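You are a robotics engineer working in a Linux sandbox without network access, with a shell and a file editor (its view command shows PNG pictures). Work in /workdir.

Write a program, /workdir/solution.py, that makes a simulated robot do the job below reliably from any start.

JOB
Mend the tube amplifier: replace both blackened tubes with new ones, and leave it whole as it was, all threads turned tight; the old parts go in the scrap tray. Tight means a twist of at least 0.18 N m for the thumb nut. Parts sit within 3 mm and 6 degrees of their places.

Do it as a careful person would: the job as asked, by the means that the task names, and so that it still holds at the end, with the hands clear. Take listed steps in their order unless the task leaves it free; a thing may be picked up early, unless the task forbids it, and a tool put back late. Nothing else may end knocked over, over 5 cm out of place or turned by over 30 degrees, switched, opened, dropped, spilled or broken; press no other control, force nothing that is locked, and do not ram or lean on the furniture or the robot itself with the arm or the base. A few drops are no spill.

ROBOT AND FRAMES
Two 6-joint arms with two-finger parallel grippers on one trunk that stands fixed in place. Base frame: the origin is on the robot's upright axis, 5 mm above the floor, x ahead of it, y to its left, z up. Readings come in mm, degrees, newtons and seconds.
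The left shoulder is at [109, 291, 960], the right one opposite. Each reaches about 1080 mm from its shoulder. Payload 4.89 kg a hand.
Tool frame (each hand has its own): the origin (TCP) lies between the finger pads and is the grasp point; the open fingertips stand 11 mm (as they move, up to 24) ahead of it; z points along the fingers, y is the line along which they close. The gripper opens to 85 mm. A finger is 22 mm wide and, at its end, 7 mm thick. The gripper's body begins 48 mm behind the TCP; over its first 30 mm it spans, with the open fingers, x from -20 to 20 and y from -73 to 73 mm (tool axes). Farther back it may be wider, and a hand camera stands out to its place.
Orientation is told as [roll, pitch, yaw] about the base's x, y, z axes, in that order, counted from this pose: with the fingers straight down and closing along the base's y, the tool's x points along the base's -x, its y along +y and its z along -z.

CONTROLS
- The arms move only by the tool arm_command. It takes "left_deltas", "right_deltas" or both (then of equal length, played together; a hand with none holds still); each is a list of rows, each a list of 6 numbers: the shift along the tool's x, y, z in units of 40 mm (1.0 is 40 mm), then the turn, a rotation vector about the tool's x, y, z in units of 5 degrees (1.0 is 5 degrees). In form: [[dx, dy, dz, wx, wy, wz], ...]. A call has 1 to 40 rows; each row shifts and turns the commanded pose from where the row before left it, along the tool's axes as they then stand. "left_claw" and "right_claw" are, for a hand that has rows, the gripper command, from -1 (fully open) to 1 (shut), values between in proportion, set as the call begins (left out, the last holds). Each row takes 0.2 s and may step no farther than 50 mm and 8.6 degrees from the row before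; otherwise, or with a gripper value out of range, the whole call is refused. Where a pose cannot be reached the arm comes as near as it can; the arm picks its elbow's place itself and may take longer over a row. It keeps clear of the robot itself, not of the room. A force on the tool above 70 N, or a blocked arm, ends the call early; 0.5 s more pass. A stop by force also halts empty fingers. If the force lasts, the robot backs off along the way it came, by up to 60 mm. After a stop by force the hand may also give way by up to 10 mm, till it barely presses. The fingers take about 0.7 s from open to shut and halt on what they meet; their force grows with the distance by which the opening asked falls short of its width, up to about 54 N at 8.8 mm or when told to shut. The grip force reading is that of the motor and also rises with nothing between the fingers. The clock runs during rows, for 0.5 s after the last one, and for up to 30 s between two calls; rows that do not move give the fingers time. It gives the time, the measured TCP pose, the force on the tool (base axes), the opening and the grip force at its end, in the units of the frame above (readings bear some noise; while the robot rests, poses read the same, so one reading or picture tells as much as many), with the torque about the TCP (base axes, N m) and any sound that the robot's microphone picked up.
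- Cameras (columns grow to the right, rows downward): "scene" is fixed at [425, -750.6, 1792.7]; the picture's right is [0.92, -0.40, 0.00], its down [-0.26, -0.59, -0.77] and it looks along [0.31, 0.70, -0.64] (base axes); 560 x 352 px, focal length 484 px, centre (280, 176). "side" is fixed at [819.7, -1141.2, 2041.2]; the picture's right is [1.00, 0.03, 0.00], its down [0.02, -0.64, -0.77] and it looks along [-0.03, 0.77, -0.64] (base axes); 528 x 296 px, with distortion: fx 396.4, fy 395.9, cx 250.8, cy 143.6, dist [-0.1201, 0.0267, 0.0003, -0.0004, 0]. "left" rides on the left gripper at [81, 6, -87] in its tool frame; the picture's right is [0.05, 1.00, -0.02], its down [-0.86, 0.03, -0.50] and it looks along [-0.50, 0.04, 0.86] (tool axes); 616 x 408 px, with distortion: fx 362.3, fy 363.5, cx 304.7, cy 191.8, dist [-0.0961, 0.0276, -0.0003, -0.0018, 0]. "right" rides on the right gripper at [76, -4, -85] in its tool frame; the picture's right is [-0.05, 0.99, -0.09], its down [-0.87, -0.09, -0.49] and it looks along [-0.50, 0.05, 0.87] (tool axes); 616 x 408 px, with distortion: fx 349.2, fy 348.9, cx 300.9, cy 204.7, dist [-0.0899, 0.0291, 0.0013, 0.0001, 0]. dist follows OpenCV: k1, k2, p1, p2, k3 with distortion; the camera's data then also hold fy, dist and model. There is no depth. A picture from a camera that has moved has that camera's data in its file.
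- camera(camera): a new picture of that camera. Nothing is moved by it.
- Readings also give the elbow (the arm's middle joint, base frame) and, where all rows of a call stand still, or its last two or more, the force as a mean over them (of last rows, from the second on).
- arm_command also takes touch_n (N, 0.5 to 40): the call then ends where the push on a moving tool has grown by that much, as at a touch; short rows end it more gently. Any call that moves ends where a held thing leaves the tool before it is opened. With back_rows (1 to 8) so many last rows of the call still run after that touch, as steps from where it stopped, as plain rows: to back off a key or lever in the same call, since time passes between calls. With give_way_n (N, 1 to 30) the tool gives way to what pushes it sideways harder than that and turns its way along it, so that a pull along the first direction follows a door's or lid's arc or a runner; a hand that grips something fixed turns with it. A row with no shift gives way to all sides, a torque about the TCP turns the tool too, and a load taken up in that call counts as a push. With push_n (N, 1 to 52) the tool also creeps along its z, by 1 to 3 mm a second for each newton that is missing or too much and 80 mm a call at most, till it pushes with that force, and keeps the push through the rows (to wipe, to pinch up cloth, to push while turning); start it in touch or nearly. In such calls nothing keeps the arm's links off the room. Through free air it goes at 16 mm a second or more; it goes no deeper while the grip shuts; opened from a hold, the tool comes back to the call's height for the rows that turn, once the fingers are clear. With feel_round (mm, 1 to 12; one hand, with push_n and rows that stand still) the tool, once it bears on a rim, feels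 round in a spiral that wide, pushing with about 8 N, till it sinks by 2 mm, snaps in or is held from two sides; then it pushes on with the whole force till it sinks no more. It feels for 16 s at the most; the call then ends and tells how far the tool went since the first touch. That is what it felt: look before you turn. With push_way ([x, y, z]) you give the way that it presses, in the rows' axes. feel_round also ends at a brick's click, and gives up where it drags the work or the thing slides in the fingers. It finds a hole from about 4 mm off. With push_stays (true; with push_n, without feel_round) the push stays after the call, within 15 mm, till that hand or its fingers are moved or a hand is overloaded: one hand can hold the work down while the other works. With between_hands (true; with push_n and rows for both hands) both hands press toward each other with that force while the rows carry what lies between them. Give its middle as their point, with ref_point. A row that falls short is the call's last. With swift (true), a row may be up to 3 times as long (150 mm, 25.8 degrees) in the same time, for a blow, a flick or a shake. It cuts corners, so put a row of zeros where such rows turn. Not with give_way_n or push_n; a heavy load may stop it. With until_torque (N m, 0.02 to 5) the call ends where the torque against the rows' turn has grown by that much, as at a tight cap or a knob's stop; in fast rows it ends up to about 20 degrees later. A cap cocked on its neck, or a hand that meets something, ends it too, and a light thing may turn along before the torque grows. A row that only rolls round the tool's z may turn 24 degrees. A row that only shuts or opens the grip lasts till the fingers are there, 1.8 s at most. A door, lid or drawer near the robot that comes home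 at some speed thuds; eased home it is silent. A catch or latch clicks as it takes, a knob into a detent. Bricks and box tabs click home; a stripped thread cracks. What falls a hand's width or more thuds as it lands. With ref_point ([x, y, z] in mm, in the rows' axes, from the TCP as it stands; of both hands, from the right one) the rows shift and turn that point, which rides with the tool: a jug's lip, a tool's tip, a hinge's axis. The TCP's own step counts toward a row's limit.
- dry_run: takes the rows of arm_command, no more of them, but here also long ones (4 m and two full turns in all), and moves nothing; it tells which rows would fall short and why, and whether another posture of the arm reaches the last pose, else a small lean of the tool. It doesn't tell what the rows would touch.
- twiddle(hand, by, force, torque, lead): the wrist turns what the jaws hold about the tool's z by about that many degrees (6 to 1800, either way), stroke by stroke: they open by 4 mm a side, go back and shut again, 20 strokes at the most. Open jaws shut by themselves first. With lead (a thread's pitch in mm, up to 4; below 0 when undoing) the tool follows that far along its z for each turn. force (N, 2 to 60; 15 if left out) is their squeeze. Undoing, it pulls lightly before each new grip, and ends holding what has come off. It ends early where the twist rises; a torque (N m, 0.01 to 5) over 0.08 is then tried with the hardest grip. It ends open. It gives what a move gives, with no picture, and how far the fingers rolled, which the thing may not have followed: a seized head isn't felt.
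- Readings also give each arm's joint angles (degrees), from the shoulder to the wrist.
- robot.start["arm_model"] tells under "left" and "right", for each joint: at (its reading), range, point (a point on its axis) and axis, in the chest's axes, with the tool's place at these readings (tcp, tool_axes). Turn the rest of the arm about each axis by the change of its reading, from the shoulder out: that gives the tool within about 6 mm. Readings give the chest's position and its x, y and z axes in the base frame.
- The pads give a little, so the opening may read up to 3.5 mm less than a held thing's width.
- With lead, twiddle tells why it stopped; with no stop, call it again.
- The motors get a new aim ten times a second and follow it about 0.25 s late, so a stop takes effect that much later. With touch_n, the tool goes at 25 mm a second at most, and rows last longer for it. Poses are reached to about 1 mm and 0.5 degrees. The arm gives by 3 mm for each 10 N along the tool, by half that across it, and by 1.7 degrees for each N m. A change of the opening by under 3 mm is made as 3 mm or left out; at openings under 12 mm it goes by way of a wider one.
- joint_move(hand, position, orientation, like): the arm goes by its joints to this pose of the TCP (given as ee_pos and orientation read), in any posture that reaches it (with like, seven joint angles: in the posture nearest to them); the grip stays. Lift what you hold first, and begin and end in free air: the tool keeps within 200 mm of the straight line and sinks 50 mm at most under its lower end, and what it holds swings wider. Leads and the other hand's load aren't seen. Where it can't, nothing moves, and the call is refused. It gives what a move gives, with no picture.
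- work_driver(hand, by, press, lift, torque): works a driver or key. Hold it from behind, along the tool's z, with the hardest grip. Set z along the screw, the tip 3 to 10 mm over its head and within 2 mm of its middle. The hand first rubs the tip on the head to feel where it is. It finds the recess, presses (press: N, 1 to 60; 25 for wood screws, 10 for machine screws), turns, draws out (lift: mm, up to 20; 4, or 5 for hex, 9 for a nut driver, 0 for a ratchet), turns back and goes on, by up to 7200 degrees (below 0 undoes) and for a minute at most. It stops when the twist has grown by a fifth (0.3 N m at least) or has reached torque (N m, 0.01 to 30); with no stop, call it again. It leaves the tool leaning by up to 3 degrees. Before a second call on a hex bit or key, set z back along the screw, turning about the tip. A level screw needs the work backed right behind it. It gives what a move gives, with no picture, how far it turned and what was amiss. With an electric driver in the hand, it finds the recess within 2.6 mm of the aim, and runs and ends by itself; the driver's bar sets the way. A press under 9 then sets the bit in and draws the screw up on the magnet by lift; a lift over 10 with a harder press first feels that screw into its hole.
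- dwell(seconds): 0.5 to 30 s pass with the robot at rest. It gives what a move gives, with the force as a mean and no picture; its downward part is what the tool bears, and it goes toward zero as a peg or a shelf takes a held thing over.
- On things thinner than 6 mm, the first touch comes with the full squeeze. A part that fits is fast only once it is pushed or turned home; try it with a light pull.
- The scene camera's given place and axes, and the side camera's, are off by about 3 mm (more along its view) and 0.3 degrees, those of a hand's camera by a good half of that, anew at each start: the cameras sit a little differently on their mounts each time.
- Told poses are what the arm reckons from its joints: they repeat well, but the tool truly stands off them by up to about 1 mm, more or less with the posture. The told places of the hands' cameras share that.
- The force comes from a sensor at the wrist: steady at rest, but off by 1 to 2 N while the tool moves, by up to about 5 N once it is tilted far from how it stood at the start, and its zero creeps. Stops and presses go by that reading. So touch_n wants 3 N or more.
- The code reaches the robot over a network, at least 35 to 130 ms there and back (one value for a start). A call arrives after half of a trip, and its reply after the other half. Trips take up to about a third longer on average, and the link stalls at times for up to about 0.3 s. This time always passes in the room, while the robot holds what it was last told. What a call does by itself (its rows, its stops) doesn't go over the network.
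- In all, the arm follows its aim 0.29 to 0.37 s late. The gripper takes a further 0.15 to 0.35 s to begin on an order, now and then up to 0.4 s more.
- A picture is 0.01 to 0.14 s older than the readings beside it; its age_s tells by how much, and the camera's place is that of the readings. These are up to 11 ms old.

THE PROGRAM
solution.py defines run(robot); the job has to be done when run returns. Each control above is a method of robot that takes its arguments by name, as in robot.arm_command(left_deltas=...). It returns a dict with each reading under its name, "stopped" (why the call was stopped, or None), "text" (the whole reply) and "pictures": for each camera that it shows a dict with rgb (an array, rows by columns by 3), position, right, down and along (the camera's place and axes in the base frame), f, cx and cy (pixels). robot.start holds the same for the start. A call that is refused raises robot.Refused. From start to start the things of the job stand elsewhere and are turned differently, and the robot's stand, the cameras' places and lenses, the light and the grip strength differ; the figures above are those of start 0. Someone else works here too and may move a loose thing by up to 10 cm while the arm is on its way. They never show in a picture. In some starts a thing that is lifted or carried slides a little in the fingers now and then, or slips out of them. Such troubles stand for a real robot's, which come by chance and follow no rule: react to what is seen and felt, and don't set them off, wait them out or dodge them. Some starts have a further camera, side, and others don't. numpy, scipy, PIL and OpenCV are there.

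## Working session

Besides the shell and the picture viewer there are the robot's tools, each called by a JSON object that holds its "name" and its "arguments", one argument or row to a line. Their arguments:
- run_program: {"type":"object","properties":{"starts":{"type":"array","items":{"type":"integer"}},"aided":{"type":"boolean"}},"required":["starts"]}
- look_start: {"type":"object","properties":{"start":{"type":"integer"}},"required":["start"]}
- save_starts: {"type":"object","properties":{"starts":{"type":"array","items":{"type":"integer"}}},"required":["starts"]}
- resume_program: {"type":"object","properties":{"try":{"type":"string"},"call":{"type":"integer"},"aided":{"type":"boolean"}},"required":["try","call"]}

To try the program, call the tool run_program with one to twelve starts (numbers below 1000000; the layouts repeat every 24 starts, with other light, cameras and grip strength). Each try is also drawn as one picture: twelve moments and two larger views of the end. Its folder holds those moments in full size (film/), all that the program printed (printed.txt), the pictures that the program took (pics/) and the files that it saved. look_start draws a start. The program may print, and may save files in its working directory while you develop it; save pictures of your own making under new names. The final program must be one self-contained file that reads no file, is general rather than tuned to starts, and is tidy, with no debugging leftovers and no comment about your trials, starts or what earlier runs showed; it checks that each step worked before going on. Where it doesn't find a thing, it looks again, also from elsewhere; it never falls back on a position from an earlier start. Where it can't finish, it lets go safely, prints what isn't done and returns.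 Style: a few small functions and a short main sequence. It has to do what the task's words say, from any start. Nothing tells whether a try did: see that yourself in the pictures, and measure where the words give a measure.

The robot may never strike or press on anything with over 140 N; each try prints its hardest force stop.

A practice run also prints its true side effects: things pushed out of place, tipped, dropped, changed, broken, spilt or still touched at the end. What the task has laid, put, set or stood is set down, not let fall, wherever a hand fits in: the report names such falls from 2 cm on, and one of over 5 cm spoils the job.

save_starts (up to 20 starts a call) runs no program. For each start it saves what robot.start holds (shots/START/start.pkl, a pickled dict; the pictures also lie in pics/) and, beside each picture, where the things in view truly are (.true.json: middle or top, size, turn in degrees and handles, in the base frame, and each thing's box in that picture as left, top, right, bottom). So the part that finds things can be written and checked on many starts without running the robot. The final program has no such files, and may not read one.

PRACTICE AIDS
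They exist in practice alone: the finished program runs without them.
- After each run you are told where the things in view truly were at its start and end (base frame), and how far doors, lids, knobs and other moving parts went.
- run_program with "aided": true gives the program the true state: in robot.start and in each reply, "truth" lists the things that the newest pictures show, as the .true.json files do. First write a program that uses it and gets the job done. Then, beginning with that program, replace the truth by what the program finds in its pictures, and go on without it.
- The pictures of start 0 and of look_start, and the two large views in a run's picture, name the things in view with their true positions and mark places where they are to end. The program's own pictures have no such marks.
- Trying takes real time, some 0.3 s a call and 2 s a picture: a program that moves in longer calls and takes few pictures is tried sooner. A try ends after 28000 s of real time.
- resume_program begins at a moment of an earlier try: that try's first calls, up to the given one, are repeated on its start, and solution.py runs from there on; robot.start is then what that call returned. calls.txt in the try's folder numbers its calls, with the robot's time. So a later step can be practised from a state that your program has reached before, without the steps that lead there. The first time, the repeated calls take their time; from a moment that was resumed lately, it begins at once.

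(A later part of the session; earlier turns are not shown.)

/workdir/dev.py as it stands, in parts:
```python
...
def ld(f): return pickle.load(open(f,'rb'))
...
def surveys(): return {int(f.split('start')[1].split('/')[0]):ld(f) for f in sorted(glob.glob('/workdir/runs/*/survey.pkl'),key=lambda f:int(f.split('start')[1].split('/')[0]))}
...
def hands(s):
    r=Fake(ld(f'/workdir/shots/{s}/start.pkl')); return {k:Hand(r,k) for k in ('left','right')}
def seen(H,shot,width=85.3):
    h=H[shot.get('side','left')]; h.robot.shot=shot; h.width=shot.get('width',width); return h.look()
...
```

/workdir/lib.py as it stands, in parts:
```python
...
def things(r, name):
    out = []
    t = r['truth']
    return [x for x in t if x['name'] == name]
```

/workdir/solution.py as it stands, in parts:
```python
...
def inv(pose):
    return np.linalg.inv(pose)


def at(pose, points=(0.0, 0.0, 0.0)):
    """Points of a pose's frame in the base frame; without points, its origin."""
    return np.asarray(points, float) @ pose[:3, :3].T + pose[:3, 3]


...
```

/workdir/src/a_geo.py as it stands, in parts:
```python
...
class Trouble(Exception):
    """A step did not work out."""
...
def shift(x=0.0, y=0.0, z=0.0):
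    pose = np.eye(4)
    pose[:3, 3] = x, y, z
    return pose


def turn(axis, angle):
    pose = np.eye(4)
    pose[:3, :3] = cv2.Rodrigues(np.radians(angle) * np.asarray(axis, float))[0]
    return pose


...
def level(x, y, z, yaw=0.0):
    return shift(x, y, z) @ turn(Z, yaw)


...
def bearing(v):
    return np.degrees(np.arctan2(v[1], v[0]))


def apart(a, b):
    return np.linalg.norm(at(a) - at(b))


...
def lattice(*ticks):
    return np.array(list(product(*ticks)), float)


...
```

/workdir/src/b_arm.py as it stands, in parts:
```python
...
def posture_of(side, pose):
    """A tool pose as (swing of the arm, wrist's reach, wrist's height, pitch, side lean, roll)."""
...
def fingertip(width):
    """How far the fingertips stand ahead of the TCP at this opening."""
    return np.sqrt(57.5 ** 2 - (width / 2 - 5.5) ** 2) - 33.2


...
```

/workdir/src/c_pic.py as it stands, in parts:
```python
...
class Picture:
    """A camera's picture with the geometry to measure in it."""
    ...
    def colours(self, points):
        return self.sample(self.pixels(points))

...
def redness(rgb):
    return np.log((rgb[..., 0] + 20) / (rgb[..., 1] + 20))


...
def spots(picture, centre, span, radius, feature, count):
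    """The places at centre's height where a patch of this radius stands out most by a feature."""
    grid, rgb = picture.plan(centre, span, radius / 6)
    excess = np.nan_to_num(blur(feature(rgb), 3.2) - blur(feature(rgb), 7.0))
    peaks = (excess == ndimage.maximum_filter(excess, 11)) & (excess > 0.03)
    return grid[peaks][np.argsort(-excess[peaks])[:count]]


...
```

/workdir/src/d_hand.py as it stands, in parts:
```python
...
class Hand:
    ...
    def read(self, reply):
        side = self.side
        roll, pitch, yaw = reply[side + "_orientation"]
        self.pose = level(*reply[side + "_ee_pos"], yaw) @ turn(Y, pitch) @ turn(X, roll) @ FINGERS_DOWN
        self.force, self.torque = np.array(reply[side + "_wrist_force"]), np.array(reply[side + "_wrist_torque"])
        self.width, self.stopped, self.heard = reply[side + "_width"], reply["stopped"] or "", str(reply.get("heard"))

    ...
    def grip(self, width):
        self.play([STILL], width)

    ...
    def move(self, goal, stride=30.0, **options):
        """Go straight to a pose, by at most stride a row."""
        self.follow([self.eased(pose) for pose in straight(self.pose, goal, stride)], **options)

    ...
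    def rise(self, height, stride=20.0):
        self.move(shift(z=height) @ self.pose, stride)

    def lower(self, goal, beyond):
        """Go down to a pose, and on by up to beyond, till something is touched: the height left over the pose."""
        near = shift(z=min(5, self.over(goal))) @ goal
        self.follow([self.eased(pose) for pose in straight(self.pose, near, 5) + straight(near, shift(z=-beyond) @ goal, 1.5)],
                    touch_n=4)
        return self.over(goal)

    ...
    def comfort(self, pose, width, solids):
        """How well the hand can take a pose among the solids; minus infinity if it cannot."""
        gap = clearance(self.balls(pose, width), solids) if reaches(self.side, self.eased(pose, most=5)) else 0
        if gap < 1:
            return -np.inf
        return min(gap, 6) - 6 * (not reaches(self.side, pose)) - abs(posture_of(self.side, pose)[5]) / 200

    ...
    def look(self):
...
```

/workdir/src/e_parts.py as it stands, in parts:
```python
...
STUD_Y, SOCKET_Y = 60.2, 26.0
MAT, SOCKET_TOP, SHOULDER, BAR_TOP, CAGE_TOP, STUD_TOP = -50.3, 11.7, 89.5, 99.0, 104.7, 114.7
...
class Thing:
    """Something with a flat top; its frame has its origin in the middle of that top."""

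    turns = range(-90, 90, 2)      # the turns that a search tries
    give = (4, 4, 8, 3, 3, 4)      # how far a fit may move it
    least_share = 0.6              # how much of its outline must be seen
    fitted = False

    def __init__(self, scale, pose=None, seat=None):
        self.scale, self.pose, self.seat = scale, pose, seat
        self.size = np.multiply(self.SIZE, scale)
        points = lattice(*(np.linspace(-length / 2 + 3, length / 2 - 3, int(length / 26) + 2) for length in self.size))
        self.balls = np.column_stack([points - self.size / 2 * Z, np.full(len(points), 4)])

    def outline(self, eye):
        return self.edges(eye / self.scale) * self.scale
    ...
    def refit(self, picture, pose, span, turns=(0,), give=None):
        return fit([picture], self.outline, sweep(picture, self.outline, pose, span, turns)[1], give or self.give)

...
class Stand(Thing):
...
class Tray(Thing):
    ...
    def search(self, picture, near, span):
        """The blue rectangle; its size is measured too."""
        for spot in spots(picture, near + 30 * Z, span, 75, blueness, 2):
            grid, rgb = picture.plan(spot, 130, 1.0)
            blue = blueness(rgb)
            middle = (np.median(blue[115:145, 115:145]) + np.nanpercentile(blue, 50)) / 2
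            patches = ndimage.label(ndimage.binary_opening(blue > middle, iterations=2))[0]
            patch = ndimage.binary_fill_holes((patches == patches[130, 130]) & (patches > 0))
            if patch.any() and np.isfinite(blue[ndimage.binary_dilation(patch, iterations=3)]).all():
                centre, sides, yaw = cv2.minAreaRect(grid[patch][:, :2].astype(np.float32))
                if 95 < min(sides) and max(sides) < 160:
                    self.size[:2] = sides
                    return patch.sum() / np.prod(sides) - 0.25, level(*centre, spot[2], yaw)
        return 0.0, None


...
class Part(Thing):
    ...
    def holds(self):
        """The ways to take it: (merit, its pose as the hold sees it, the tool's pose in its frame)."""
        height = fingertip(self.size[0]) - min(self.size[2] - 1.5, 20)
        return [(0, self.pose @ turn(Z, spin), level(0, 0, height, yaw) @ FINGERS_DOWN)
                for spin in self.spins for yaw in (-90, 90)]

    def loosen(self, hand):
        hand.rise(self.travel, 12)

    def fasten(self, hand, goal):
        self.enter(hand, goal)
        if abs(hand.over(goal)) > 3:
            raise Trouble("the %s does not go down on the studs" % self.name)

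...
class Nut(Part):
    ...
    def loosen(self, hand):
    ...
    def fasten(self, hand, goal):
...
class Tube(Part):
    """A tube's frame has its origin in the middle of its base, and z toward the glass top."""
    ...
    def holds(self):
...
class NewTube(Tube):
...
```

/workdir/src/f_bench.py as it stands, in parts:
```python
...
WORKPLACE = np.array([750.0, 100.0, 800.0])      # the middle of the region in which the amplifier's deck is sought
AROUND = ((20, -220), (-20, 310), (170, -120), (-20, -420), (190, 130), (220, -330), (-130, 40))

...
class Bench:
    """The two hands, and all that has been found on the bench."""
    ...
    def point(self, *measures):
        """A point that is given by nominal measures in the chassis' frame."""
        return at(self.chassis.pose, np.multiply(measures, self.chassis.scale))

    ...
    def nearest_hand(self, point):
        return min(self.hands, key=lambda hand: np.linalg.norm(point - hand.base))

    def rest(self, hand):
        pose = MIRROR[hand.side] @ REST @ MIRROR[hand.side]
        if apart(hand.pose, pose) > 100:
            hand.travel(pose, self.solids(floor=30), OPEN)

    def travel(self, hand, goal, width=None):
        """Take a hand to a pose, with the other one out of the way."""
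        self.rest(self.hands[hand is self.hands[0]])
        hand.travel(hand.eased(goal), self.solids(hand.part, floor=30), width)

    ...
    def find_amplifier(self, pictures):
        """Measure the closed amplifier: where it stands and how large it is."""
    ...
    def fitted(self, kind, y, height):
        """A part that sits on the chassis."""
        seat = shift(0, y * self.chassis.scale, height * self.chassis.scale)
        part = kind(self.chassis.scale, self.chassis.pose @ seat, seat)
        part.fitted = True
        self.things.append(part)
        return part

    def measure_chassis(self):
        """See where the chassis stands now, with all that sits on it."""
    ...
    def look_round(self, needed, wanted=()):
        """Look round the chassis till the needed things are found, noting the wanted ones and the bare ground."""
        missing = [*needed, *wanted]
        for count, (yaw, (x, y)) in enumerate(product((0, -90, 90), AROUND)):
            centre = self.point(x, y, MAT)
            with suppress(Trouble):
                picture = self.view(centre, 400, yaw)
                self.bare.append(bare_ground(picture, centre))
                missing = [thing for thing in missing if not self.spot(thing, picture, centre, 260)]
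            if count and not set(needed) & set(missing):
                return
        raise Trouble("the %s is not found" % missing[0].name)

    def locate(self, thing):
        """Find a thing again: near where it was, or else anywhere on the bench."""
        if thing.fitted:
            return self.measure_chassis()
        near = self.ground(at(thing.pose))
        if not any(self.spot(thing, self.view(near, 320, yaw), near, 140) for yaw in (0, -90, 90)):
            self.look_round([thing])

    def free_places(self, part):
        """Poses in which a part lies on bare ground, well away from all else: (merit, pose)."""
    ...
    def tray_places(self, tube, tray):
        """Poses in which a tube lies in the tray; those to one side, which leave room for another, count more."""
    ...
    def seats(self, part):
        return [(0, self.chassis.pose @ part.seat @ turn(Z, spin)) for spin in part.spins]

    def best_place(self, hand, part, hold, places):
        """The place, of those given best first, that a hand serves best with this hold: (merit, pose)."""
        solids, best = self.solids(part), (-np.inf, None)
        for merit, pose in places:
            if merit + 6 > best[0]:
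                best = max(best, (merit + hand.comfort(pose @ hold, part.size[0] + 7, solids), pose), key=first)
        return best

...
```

View /workdir/v/a.png

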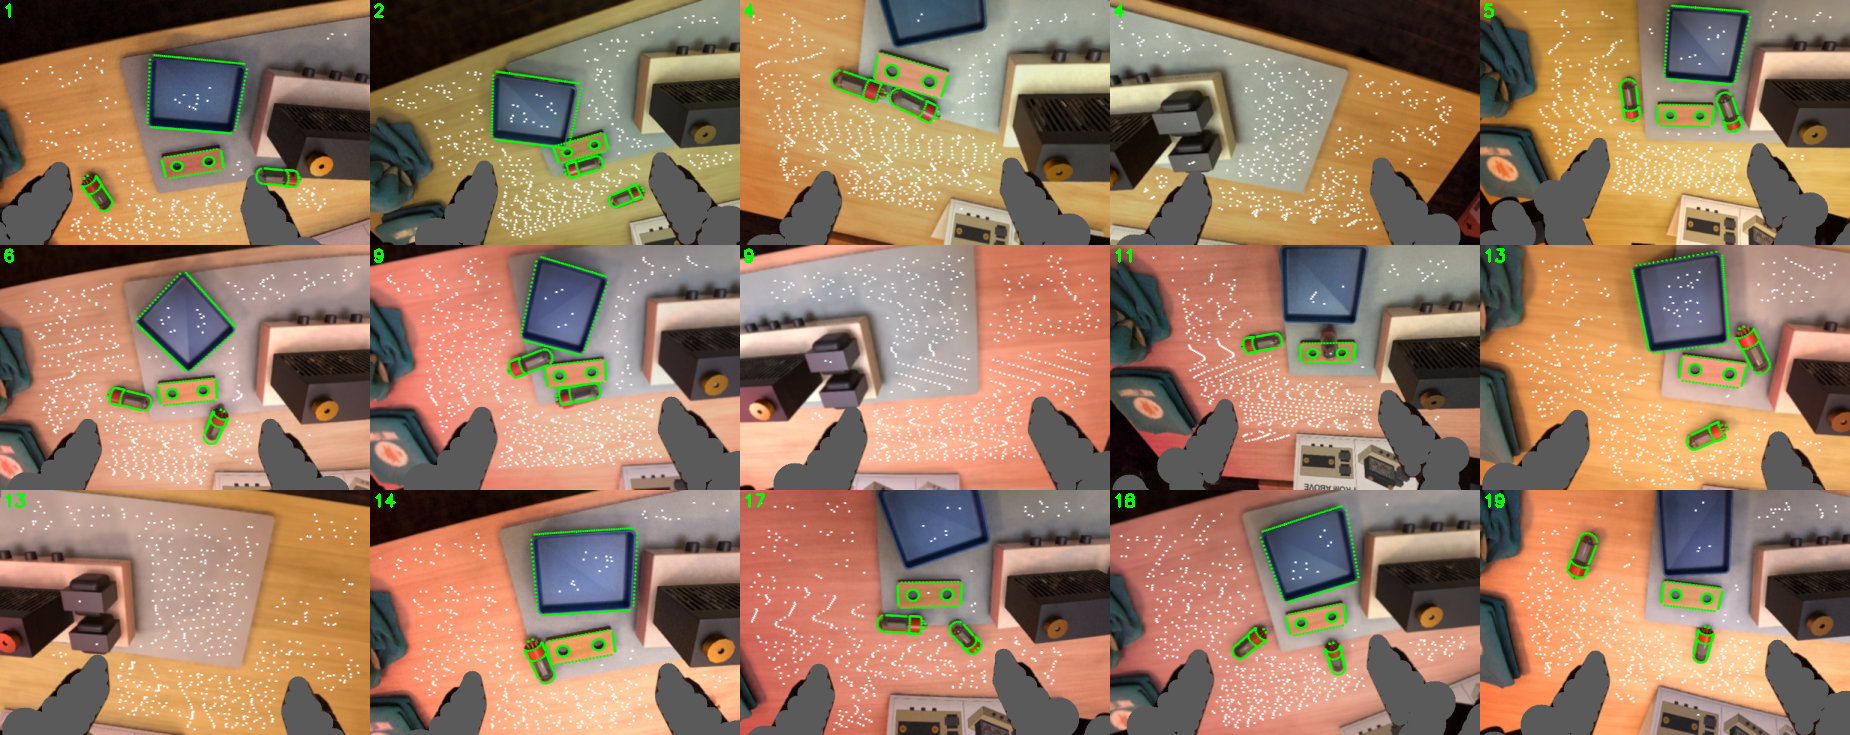

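```bash
cd /workdir && cat > src/g_moves.py <<'EOF'


# ---------------------------------------------------------------- taking and placing

def hover(pose):
    """The pose from which the hand sees what it is about to take, or has let go, at this one."""
    return shift(z=40) @ pose @ shift(z=-35)


def sight(hand, part, span):
    """Check by the hand's camera that a part is within span of where it is believed to be, and note just where."""
    share, pose = part.refit(hand.look(), part.pose, span, range(-8, 9, 2), (3, 3, 3, 4, 4, 0) if isinstance(part, Tube)
                             else (3, 3, 0.3, 0, 0, 3))
    if share > part.least_share and not (part.fitted and isinstance(part, Tube)):
        part.pose = pose
    return share > part.least_share


def choose(bench, part, places):
    """The plan for a part. A tube that cannot go straight to a place is first laid down more handily."""
    plan = bench.plan(part, places)
    if not plan and isinstance(part, Tube):
        hand, solids = bench.nearest_hand(at(bench.chassis.pose)), bench.solids(part)
        hold = part.hold(part.GRIP, 55, 0, 180)
        plan = bench.plan(part, [(merit, pose) for merit, pose in bench.free_places(part)
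                                 if hand.comfort(shift(z=-15) @ pose @ hold @ shift(z=-20), OPEN, solids) > 5.2])
    if not plan:
        raise Trouble("neither hand can get at the %s" % part.name)
    return plan


def approach(bench, part, places):
    """Bring a hand over a part, and see that the part is still there: (hand, its pose, hold, place)."""
    for _ in range(6):
        hand, pose, hold, place = choose(bench, part, places())
        if apart(hand.pose, hover(pose @ hold)) < 60 and part.seen_by is hand:
            return hand, pose, hold, place
        bench.travel(hand, hover(pose @ hold), part.size[0] + part.slack)
        part.seen_by = hand if sight(hand, part, 4 if part.fitted else 20) else None
        if not part.seen_by:
            bench.locate(part)
    raise Trouble("the %s is not where it was seen" % part.name)


def take(bench, hand, part, pose, hold):
    """Grip a part and lift it, out of its seat if it sits in one."""
    grasp, opening = pose @ hold, part.size[0] + part.slack
    bench.travel(hand, shift(z=35) @ grasp, opening)
    if part.low and not (part.fitted and isinstance(part, Bar)):
        left = hand.lower(grasp, 8)
        grasp = shift(z=max(left + 1.2 + fingertip(part.size[0]) - fingertip(opening), -3)) @ grasp
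    else:
        left = hand.lower(grasp, 0)
    if left > 7:
        raise Trouble("the fingers meet something on their way to the %s" % part.name)
    hand.move(grasp)
    hand.grip(part.size[0] - 7)
    if abs(hand.width - part.size[0]) > 4:
        raise Trouble("the fingers have missed the %s" % part.name)
    hand.part, hand.hold = part, inv(pose) @ hand.pose
    if part.fitted:
        part.loosen(hand)
        part.fitted = False
    else:
        hand.rise(40, 12)


def check_hold(hand):
    """See how the part lies in the fingers now."""
    part, picture = hand.part, hand.look()
    picture.pose = hand.mount
    guesses = [shift(z=15) @ turn(Y, angle) @ shift(z=-15) @ inv(hand.hold) for angle in (0, -8, 8)]
    share, pose = max((part.refit(picture, guess, 10, give=part.play) for guess in guesses), key=first)
    if share > part.least_share:
        hand.hold = inv(pose)
    return share > part.least_share


def release(hand):
    """Open the fingers a little and draw them up and away."""
    part, hand.part = hand.part, None
    part.pose, part.seen_by = hand.pose @ inv(hand.hold), None
    hand.grip(part.size[0] + 7)
    hand.rise(40, 15)
    hand.move(hand.pose @ shift(z=-35))


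def put(bench, hand, place):
    """Take the held part to a place and leave it there, made fast if the place is its seat."""
    part = hand.part
    home = not isinstance(part, OldTube) and apart(place, bench.chassis.pose @ part.seat) < 1
    height = shift(z=part.travel if home else 40)
    bench.travel(hand, height @ place @ hand.hold)
    if not check_hold(hand) and home:
        raise Trouble("the %s is not seen in the fingers" % part.name)
    hand.move(height @ place @ hand.hold)
    if home:
        part.fasten(hand, place @ hand.hold)
    elif not -19 < hand.lower(place @ hand.hold, 22) < 12:
        raise Trouble("the %s does not come to rest where it should" % part.name)
    part.fitted = home
    release(hand)
    if home:
        part.pose = place
    if not sight(hand, part, 2 if home else 25):
        bench.locate(part)


def recover(bench):
    """After a mishap, free the hands: set down what they still hold, and look for what they have lost."""
    for hand in bench.hands:
        part = hand.part
        if part and abs(hand.width - part.size[0]) < 4 and not part.fitted:
            hand.rise(part.travel, 10)
            put(bench, hand, bench.best_place(hand, part, hand.hold, bench.free_places(part))[1])
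        elif part:
            release(hand)
            bench.locate(part)
        else:
            hand.rise(45, 15)


def bring(bench, part, places):
    """Bring a part to one of the poses that places() gives, trying anew after a mishap."""
    for _ in range(6):
        try:
            hand, pose, hold, place = approach(bench, part, places)
            take(bench, hand, part, pose, hold)
            put(bench, hand, place)
            if any(apart(place, wanted) < 5 for _, wanted in places()):
                return
        except Trouble as trouble:
            print("Trying anew:", trouble)
            recover(bench)
    raise Trouble("the %s cannot be brought to its place" % part.name)
EOF
cat > src/z_main.py <<'EOF'


# ---------------------------------------------------------------- the job

def survey(bench):
    """Find all the things of the job, and list the job's steps as (action, part)."""
    bench.find_amplifier([Picture(shot) for shot in bench.robot.start["pictures"].values()])
    scale = bench.chassis.scale
    covers = [bench.fitted(Nut, y, CAGE_TOP + Nut.SIZE[2]) for y in (STUD_Y, -STUD_Y)]
    covers += [bench.fitted(Cage, 0, CAGE_TOP), bench.fitted(Bar, 0, BAR_TOP)]
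    old = [bench.fitted(OldTube, y, SOCKET_TOP + Tube.BASE) for y in (-SOCKET_Y, SOCKET_Y)]
    new = [NewTube(scale, seat=tube.seat) for tube in old[::-1]]
    bench.tray = Tray(1.0)
    bench.look_round([bench.tray, *new], [Stand(scale)])
    return ([(park, part) for part in covers] + [(scrap, tube) for tube in old]
            + [(mount, part) for part in new + covers[::-1]])


def park(bench, part):
    bring(bench, part, lambda: bench.free_places(part))


def scrap(bench, tube):
    bench.locate(bench.tray)
    bench.measure_chassis()
    bring(bench, tube, lambda: bench.tray_places(tube, bench.tray))


def mount(bench, part):
    bench.measure_chassis()
    bring(bench, part, lambda: bench.seats(part))


def run(robot):
    bench = Bench(robot)
    steps = survey(bench)
    for action, part in steps:
        action(bench, part)
    for hand in bench.hands:
        bench.rest(hand)
EOF
python - <<'EOF'
s=open('/workdir/src/e_parts.py').read()
s=s.replace("    fitted = False\n","    fitted, seen_by = False, None\n")
s=s.replace("middle = (np.median(blue[115:145, 115:145]) + np.nanpercentile(blue, 50)) / 2","middle = (np.median(blue[115:145, 115:145]) + np.nanpercentile(blue, 65)) / 2")
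open('/workdir/src/e_parts.py','w').write(s)
s=open('/workdir/src/f_bench.py').read()
s=s.replace("AROUND = ((20, -220), (-20, 310)","AROUND = ((-50, -230), (-50, 310)")
open('/workdir/src/f_bench.py','w').write(s)
EOF
cat > t10.py <<'EOF'
from dev import *
import time
def show(pl):
    hand,pose,hold,place=pl; return f"{hand.side[0]} a{np.degrees(np.arccos(-hold[2,2])):.0f} r{np.degrees(np.arcsin(pose[2,1])):.0f} {posture_of(hand.side,pose@hold)[3:].round()} -> {posture_of(hand.side,place@hold)[3:].round()}"
for s,B in ld('benches.pkl').items():
    t0=time.time(); o=f'{s}:'; B.fitted(Bar,0,BAR_TOP); old=[B.fitted(OldTube,y,SOCKET_TOP+10.2) for y in (-26,26)]
    for k in (Nut,Cage,Bar):
        for p in [t for t in B.things if type(t) is k]:
            pl=B.plan(p,B.free_places(p)); p.pose=pl[3]; p.fitted=False; o+=f' {k.__name__[0]}{at(inv(B.chassis.pose)@p.pose)[:2].round()}'
    print(o,round(time.time()-t0)); tr=[t for t in B.things if type(t) is Tray]
    for p in old:
        pl=tr and B.plan(p,B.tray_places(p,tr[0]))
        if pl: p.pose=pl[3]
        else: B.things.remove(p)
        print('   old',pl and show(pl),end='')
    print()
    for p,q in zip([t for t in B.things if type(t) is NewTube],old[::-1]):
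        p.seat=q.seat; o=f'   new {at(p.pose).round()} {bearing(p.pose[:,2]):.0f}'
        for i in range(3):
            try: pl=choose(B,p,B.seats(p))
            except Trouble as e: o+=' FAIL'; break
            o+=' | '+show(pl); p.pose=pl[3]
            if not p.low: break
            o+=str(at(p.pose)[:2].round())
        print(o,round(time.time()-t0))
d=surveys()[11]; B=ld('benches.pkl')[11]; H={h.side:h for h in B.hands}; T=NewTube(.96); tr=[t for t in d['truth0'] if t['name']=='red-based tube' and t['tilt']<10][0]
for tag in ('wide0','wide1'):
    p=seen(H,d[tag]); sp=spots(p,B.point(20,-220,MAT)+11*Z,260,17,redness,6); print(tr['centre'],sp.round())
    sh,pose=T.refit(p,level(*tr['centre'])@shift(z=-21),5);facing = pose @ turn(Z, bearing(at(inv(pose), at(p.pose))))
    print(sh,[np.median(redness(p.colours(at(facing, lattice([13], [-7, 0, 7], heights))))) for heights in ((-5, 0, 5), (35, 42, 49))])
EOF
python t10.py
```

```text
Traceback (most recent call last):
  File "/workdir/t10.py", line 9, in <module>
    pl=B.plan(p,B.free_places(p)); p.pose=pl[3]; p.fitted=False; o+=f' {k.__name__[0]}{at(inv(B.chassis.pose)@p.pose)[:2].round()}'
                                          ~~^^^
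TypeError: 'NoneType' object is not subscriptable
```

```bash
cd /workdir && cat > t11.py <<'EOF'
from dev import *
B=ld('benches.pkl')[1]; B.fitted(Bar,0,BAR_TOP); old=[B.fitted(OldTube,y,SOCKET_TOP+10.2) for y in (-26,26)]
h=B.hands[0]
for k in (Nut,Cage,Bar):
  for p in [t for t in B.things if type(t) is k]:
    F=B.free_places(p); print(k,len(F),[round(h.comfort(a@b,p.size[0]+12,B.solids(p)),1) for m,a,b in p.holds()])
    pl=B.plan(p,F); p.pose=pl[3]; p.fitted=False
EOF
python t11.py
```

```text
<class 'dev.Nut'> 162 [np.float64(1.6), np.float64(1.8), np.float64(1.7), np.float64(1.7), np.float64(1.9), np.float64(1.5), np.float64(2.0), np.float64(1.4), np.float64(2.1), -inf, np.float64(2.0), np.float64(1.4)]
<class 'dev.Nut'> 105 [np.float64(1.6), np.float64(1.8), np.float64(1.7), np.float64(1.6), np.float64(1.9), np.float64(1.5), np.float64(2.0), np.float64(1.3), np.float64(2.1), np.float64(1.3), np.float64(1.9), np.float64(1.4)]
<class 'dev.Cage'> 0 [np.float64(5.4), np.float64(5.7)]Traceback (most recent call last):
  File "/workdir/t11.py", line 7, in <module>
    pl=B.plan(p,F); p.pose=pl[3]; p.fitted=False
                           ~~^^^
TypeError: 'NoneType' object is not subscriptable
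```

```bash
cd /workdir && python - <<'EOF'
s=open('/workdir/src/f_bench.py').read()
a=s.index("AROUND ="); b=s.index("\n",a)
s=s[:a]+"AROUND = ((60, 400), (-60, 310), (-50, -230), (40, -370), (170, -120), (190, 130), (220, -330), (-130, 40))"+s[b:]
s=s.replace("if count and not set","if count >= 3 and not set")
open('/workdir/src/f_bench.py','w').write(s)
EOF
sed -i "s/    t0=time.time(); o=f'{s}:';/    B.bare.append(at(B.chassis.pose,lattice(range(-100,150,3),range(400,550,3),[0]))); t0=time.time(); o=f'{s}:';/" t10.py; python t10.py
```

```text
1: N[-87. 243.] N[-136.  194.] C[-19. 437.] B[ 97. 277.] 0
   old l a55 r0 [17. 53. 69.] -> [-35.   2.  -3.]   old l a45 r0 [ -24.  -39. -126.] -> [-33.   4.  -6.]
   new [860.   1. 759.] 13 | l a75 r30 [ -6. -34.  16.] -> [75. -5. -1.] 1
   new [901. 367. 757.] -105 | l a55 r0 [   6.   35. -100.] -> [17. 53. 69.] 2Traceback (most recent call last):
  File "/workdir/t10.py", line 9, in <module>
    pl=B.plan(p,B.free_places(p)); p.pose=pl[3]; p.fitted=False; o+=f' {k.__name__[0]}{at(inv(B.chassis.pose)@p.pose)[:2].round()}'
                                          ~~^^^
TypeError: 'NoneType' object is not subscriptable
```

```bash
cd /workdir && wc -l src/*.py && ls
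```

```text
   95 src/a_geo.py
   95 src/b_arm.py
  202 src/c_pic.py
  153 src/d_hand.py
  262 src/e_parts.py
  202 src/f_bench.py
  135 src/g_moves.py
   40 src/z_main.py
 1184 total
benches.pkl
cal.pkl
dev.py
dump.py
e1.py
geo.py
gold.pkl
le.pkl
lib.py
mont.py
pics
runs
shots
sight.pkl
solution.py
src
src_old1
start0
strip.py
survey_exp.py
t1.py
t10.py
t11.py
t2.py
t3.py
t4.py
t5.py
t6.py
t7.py
t8.py
t9.py
tubes.pkl
v
```

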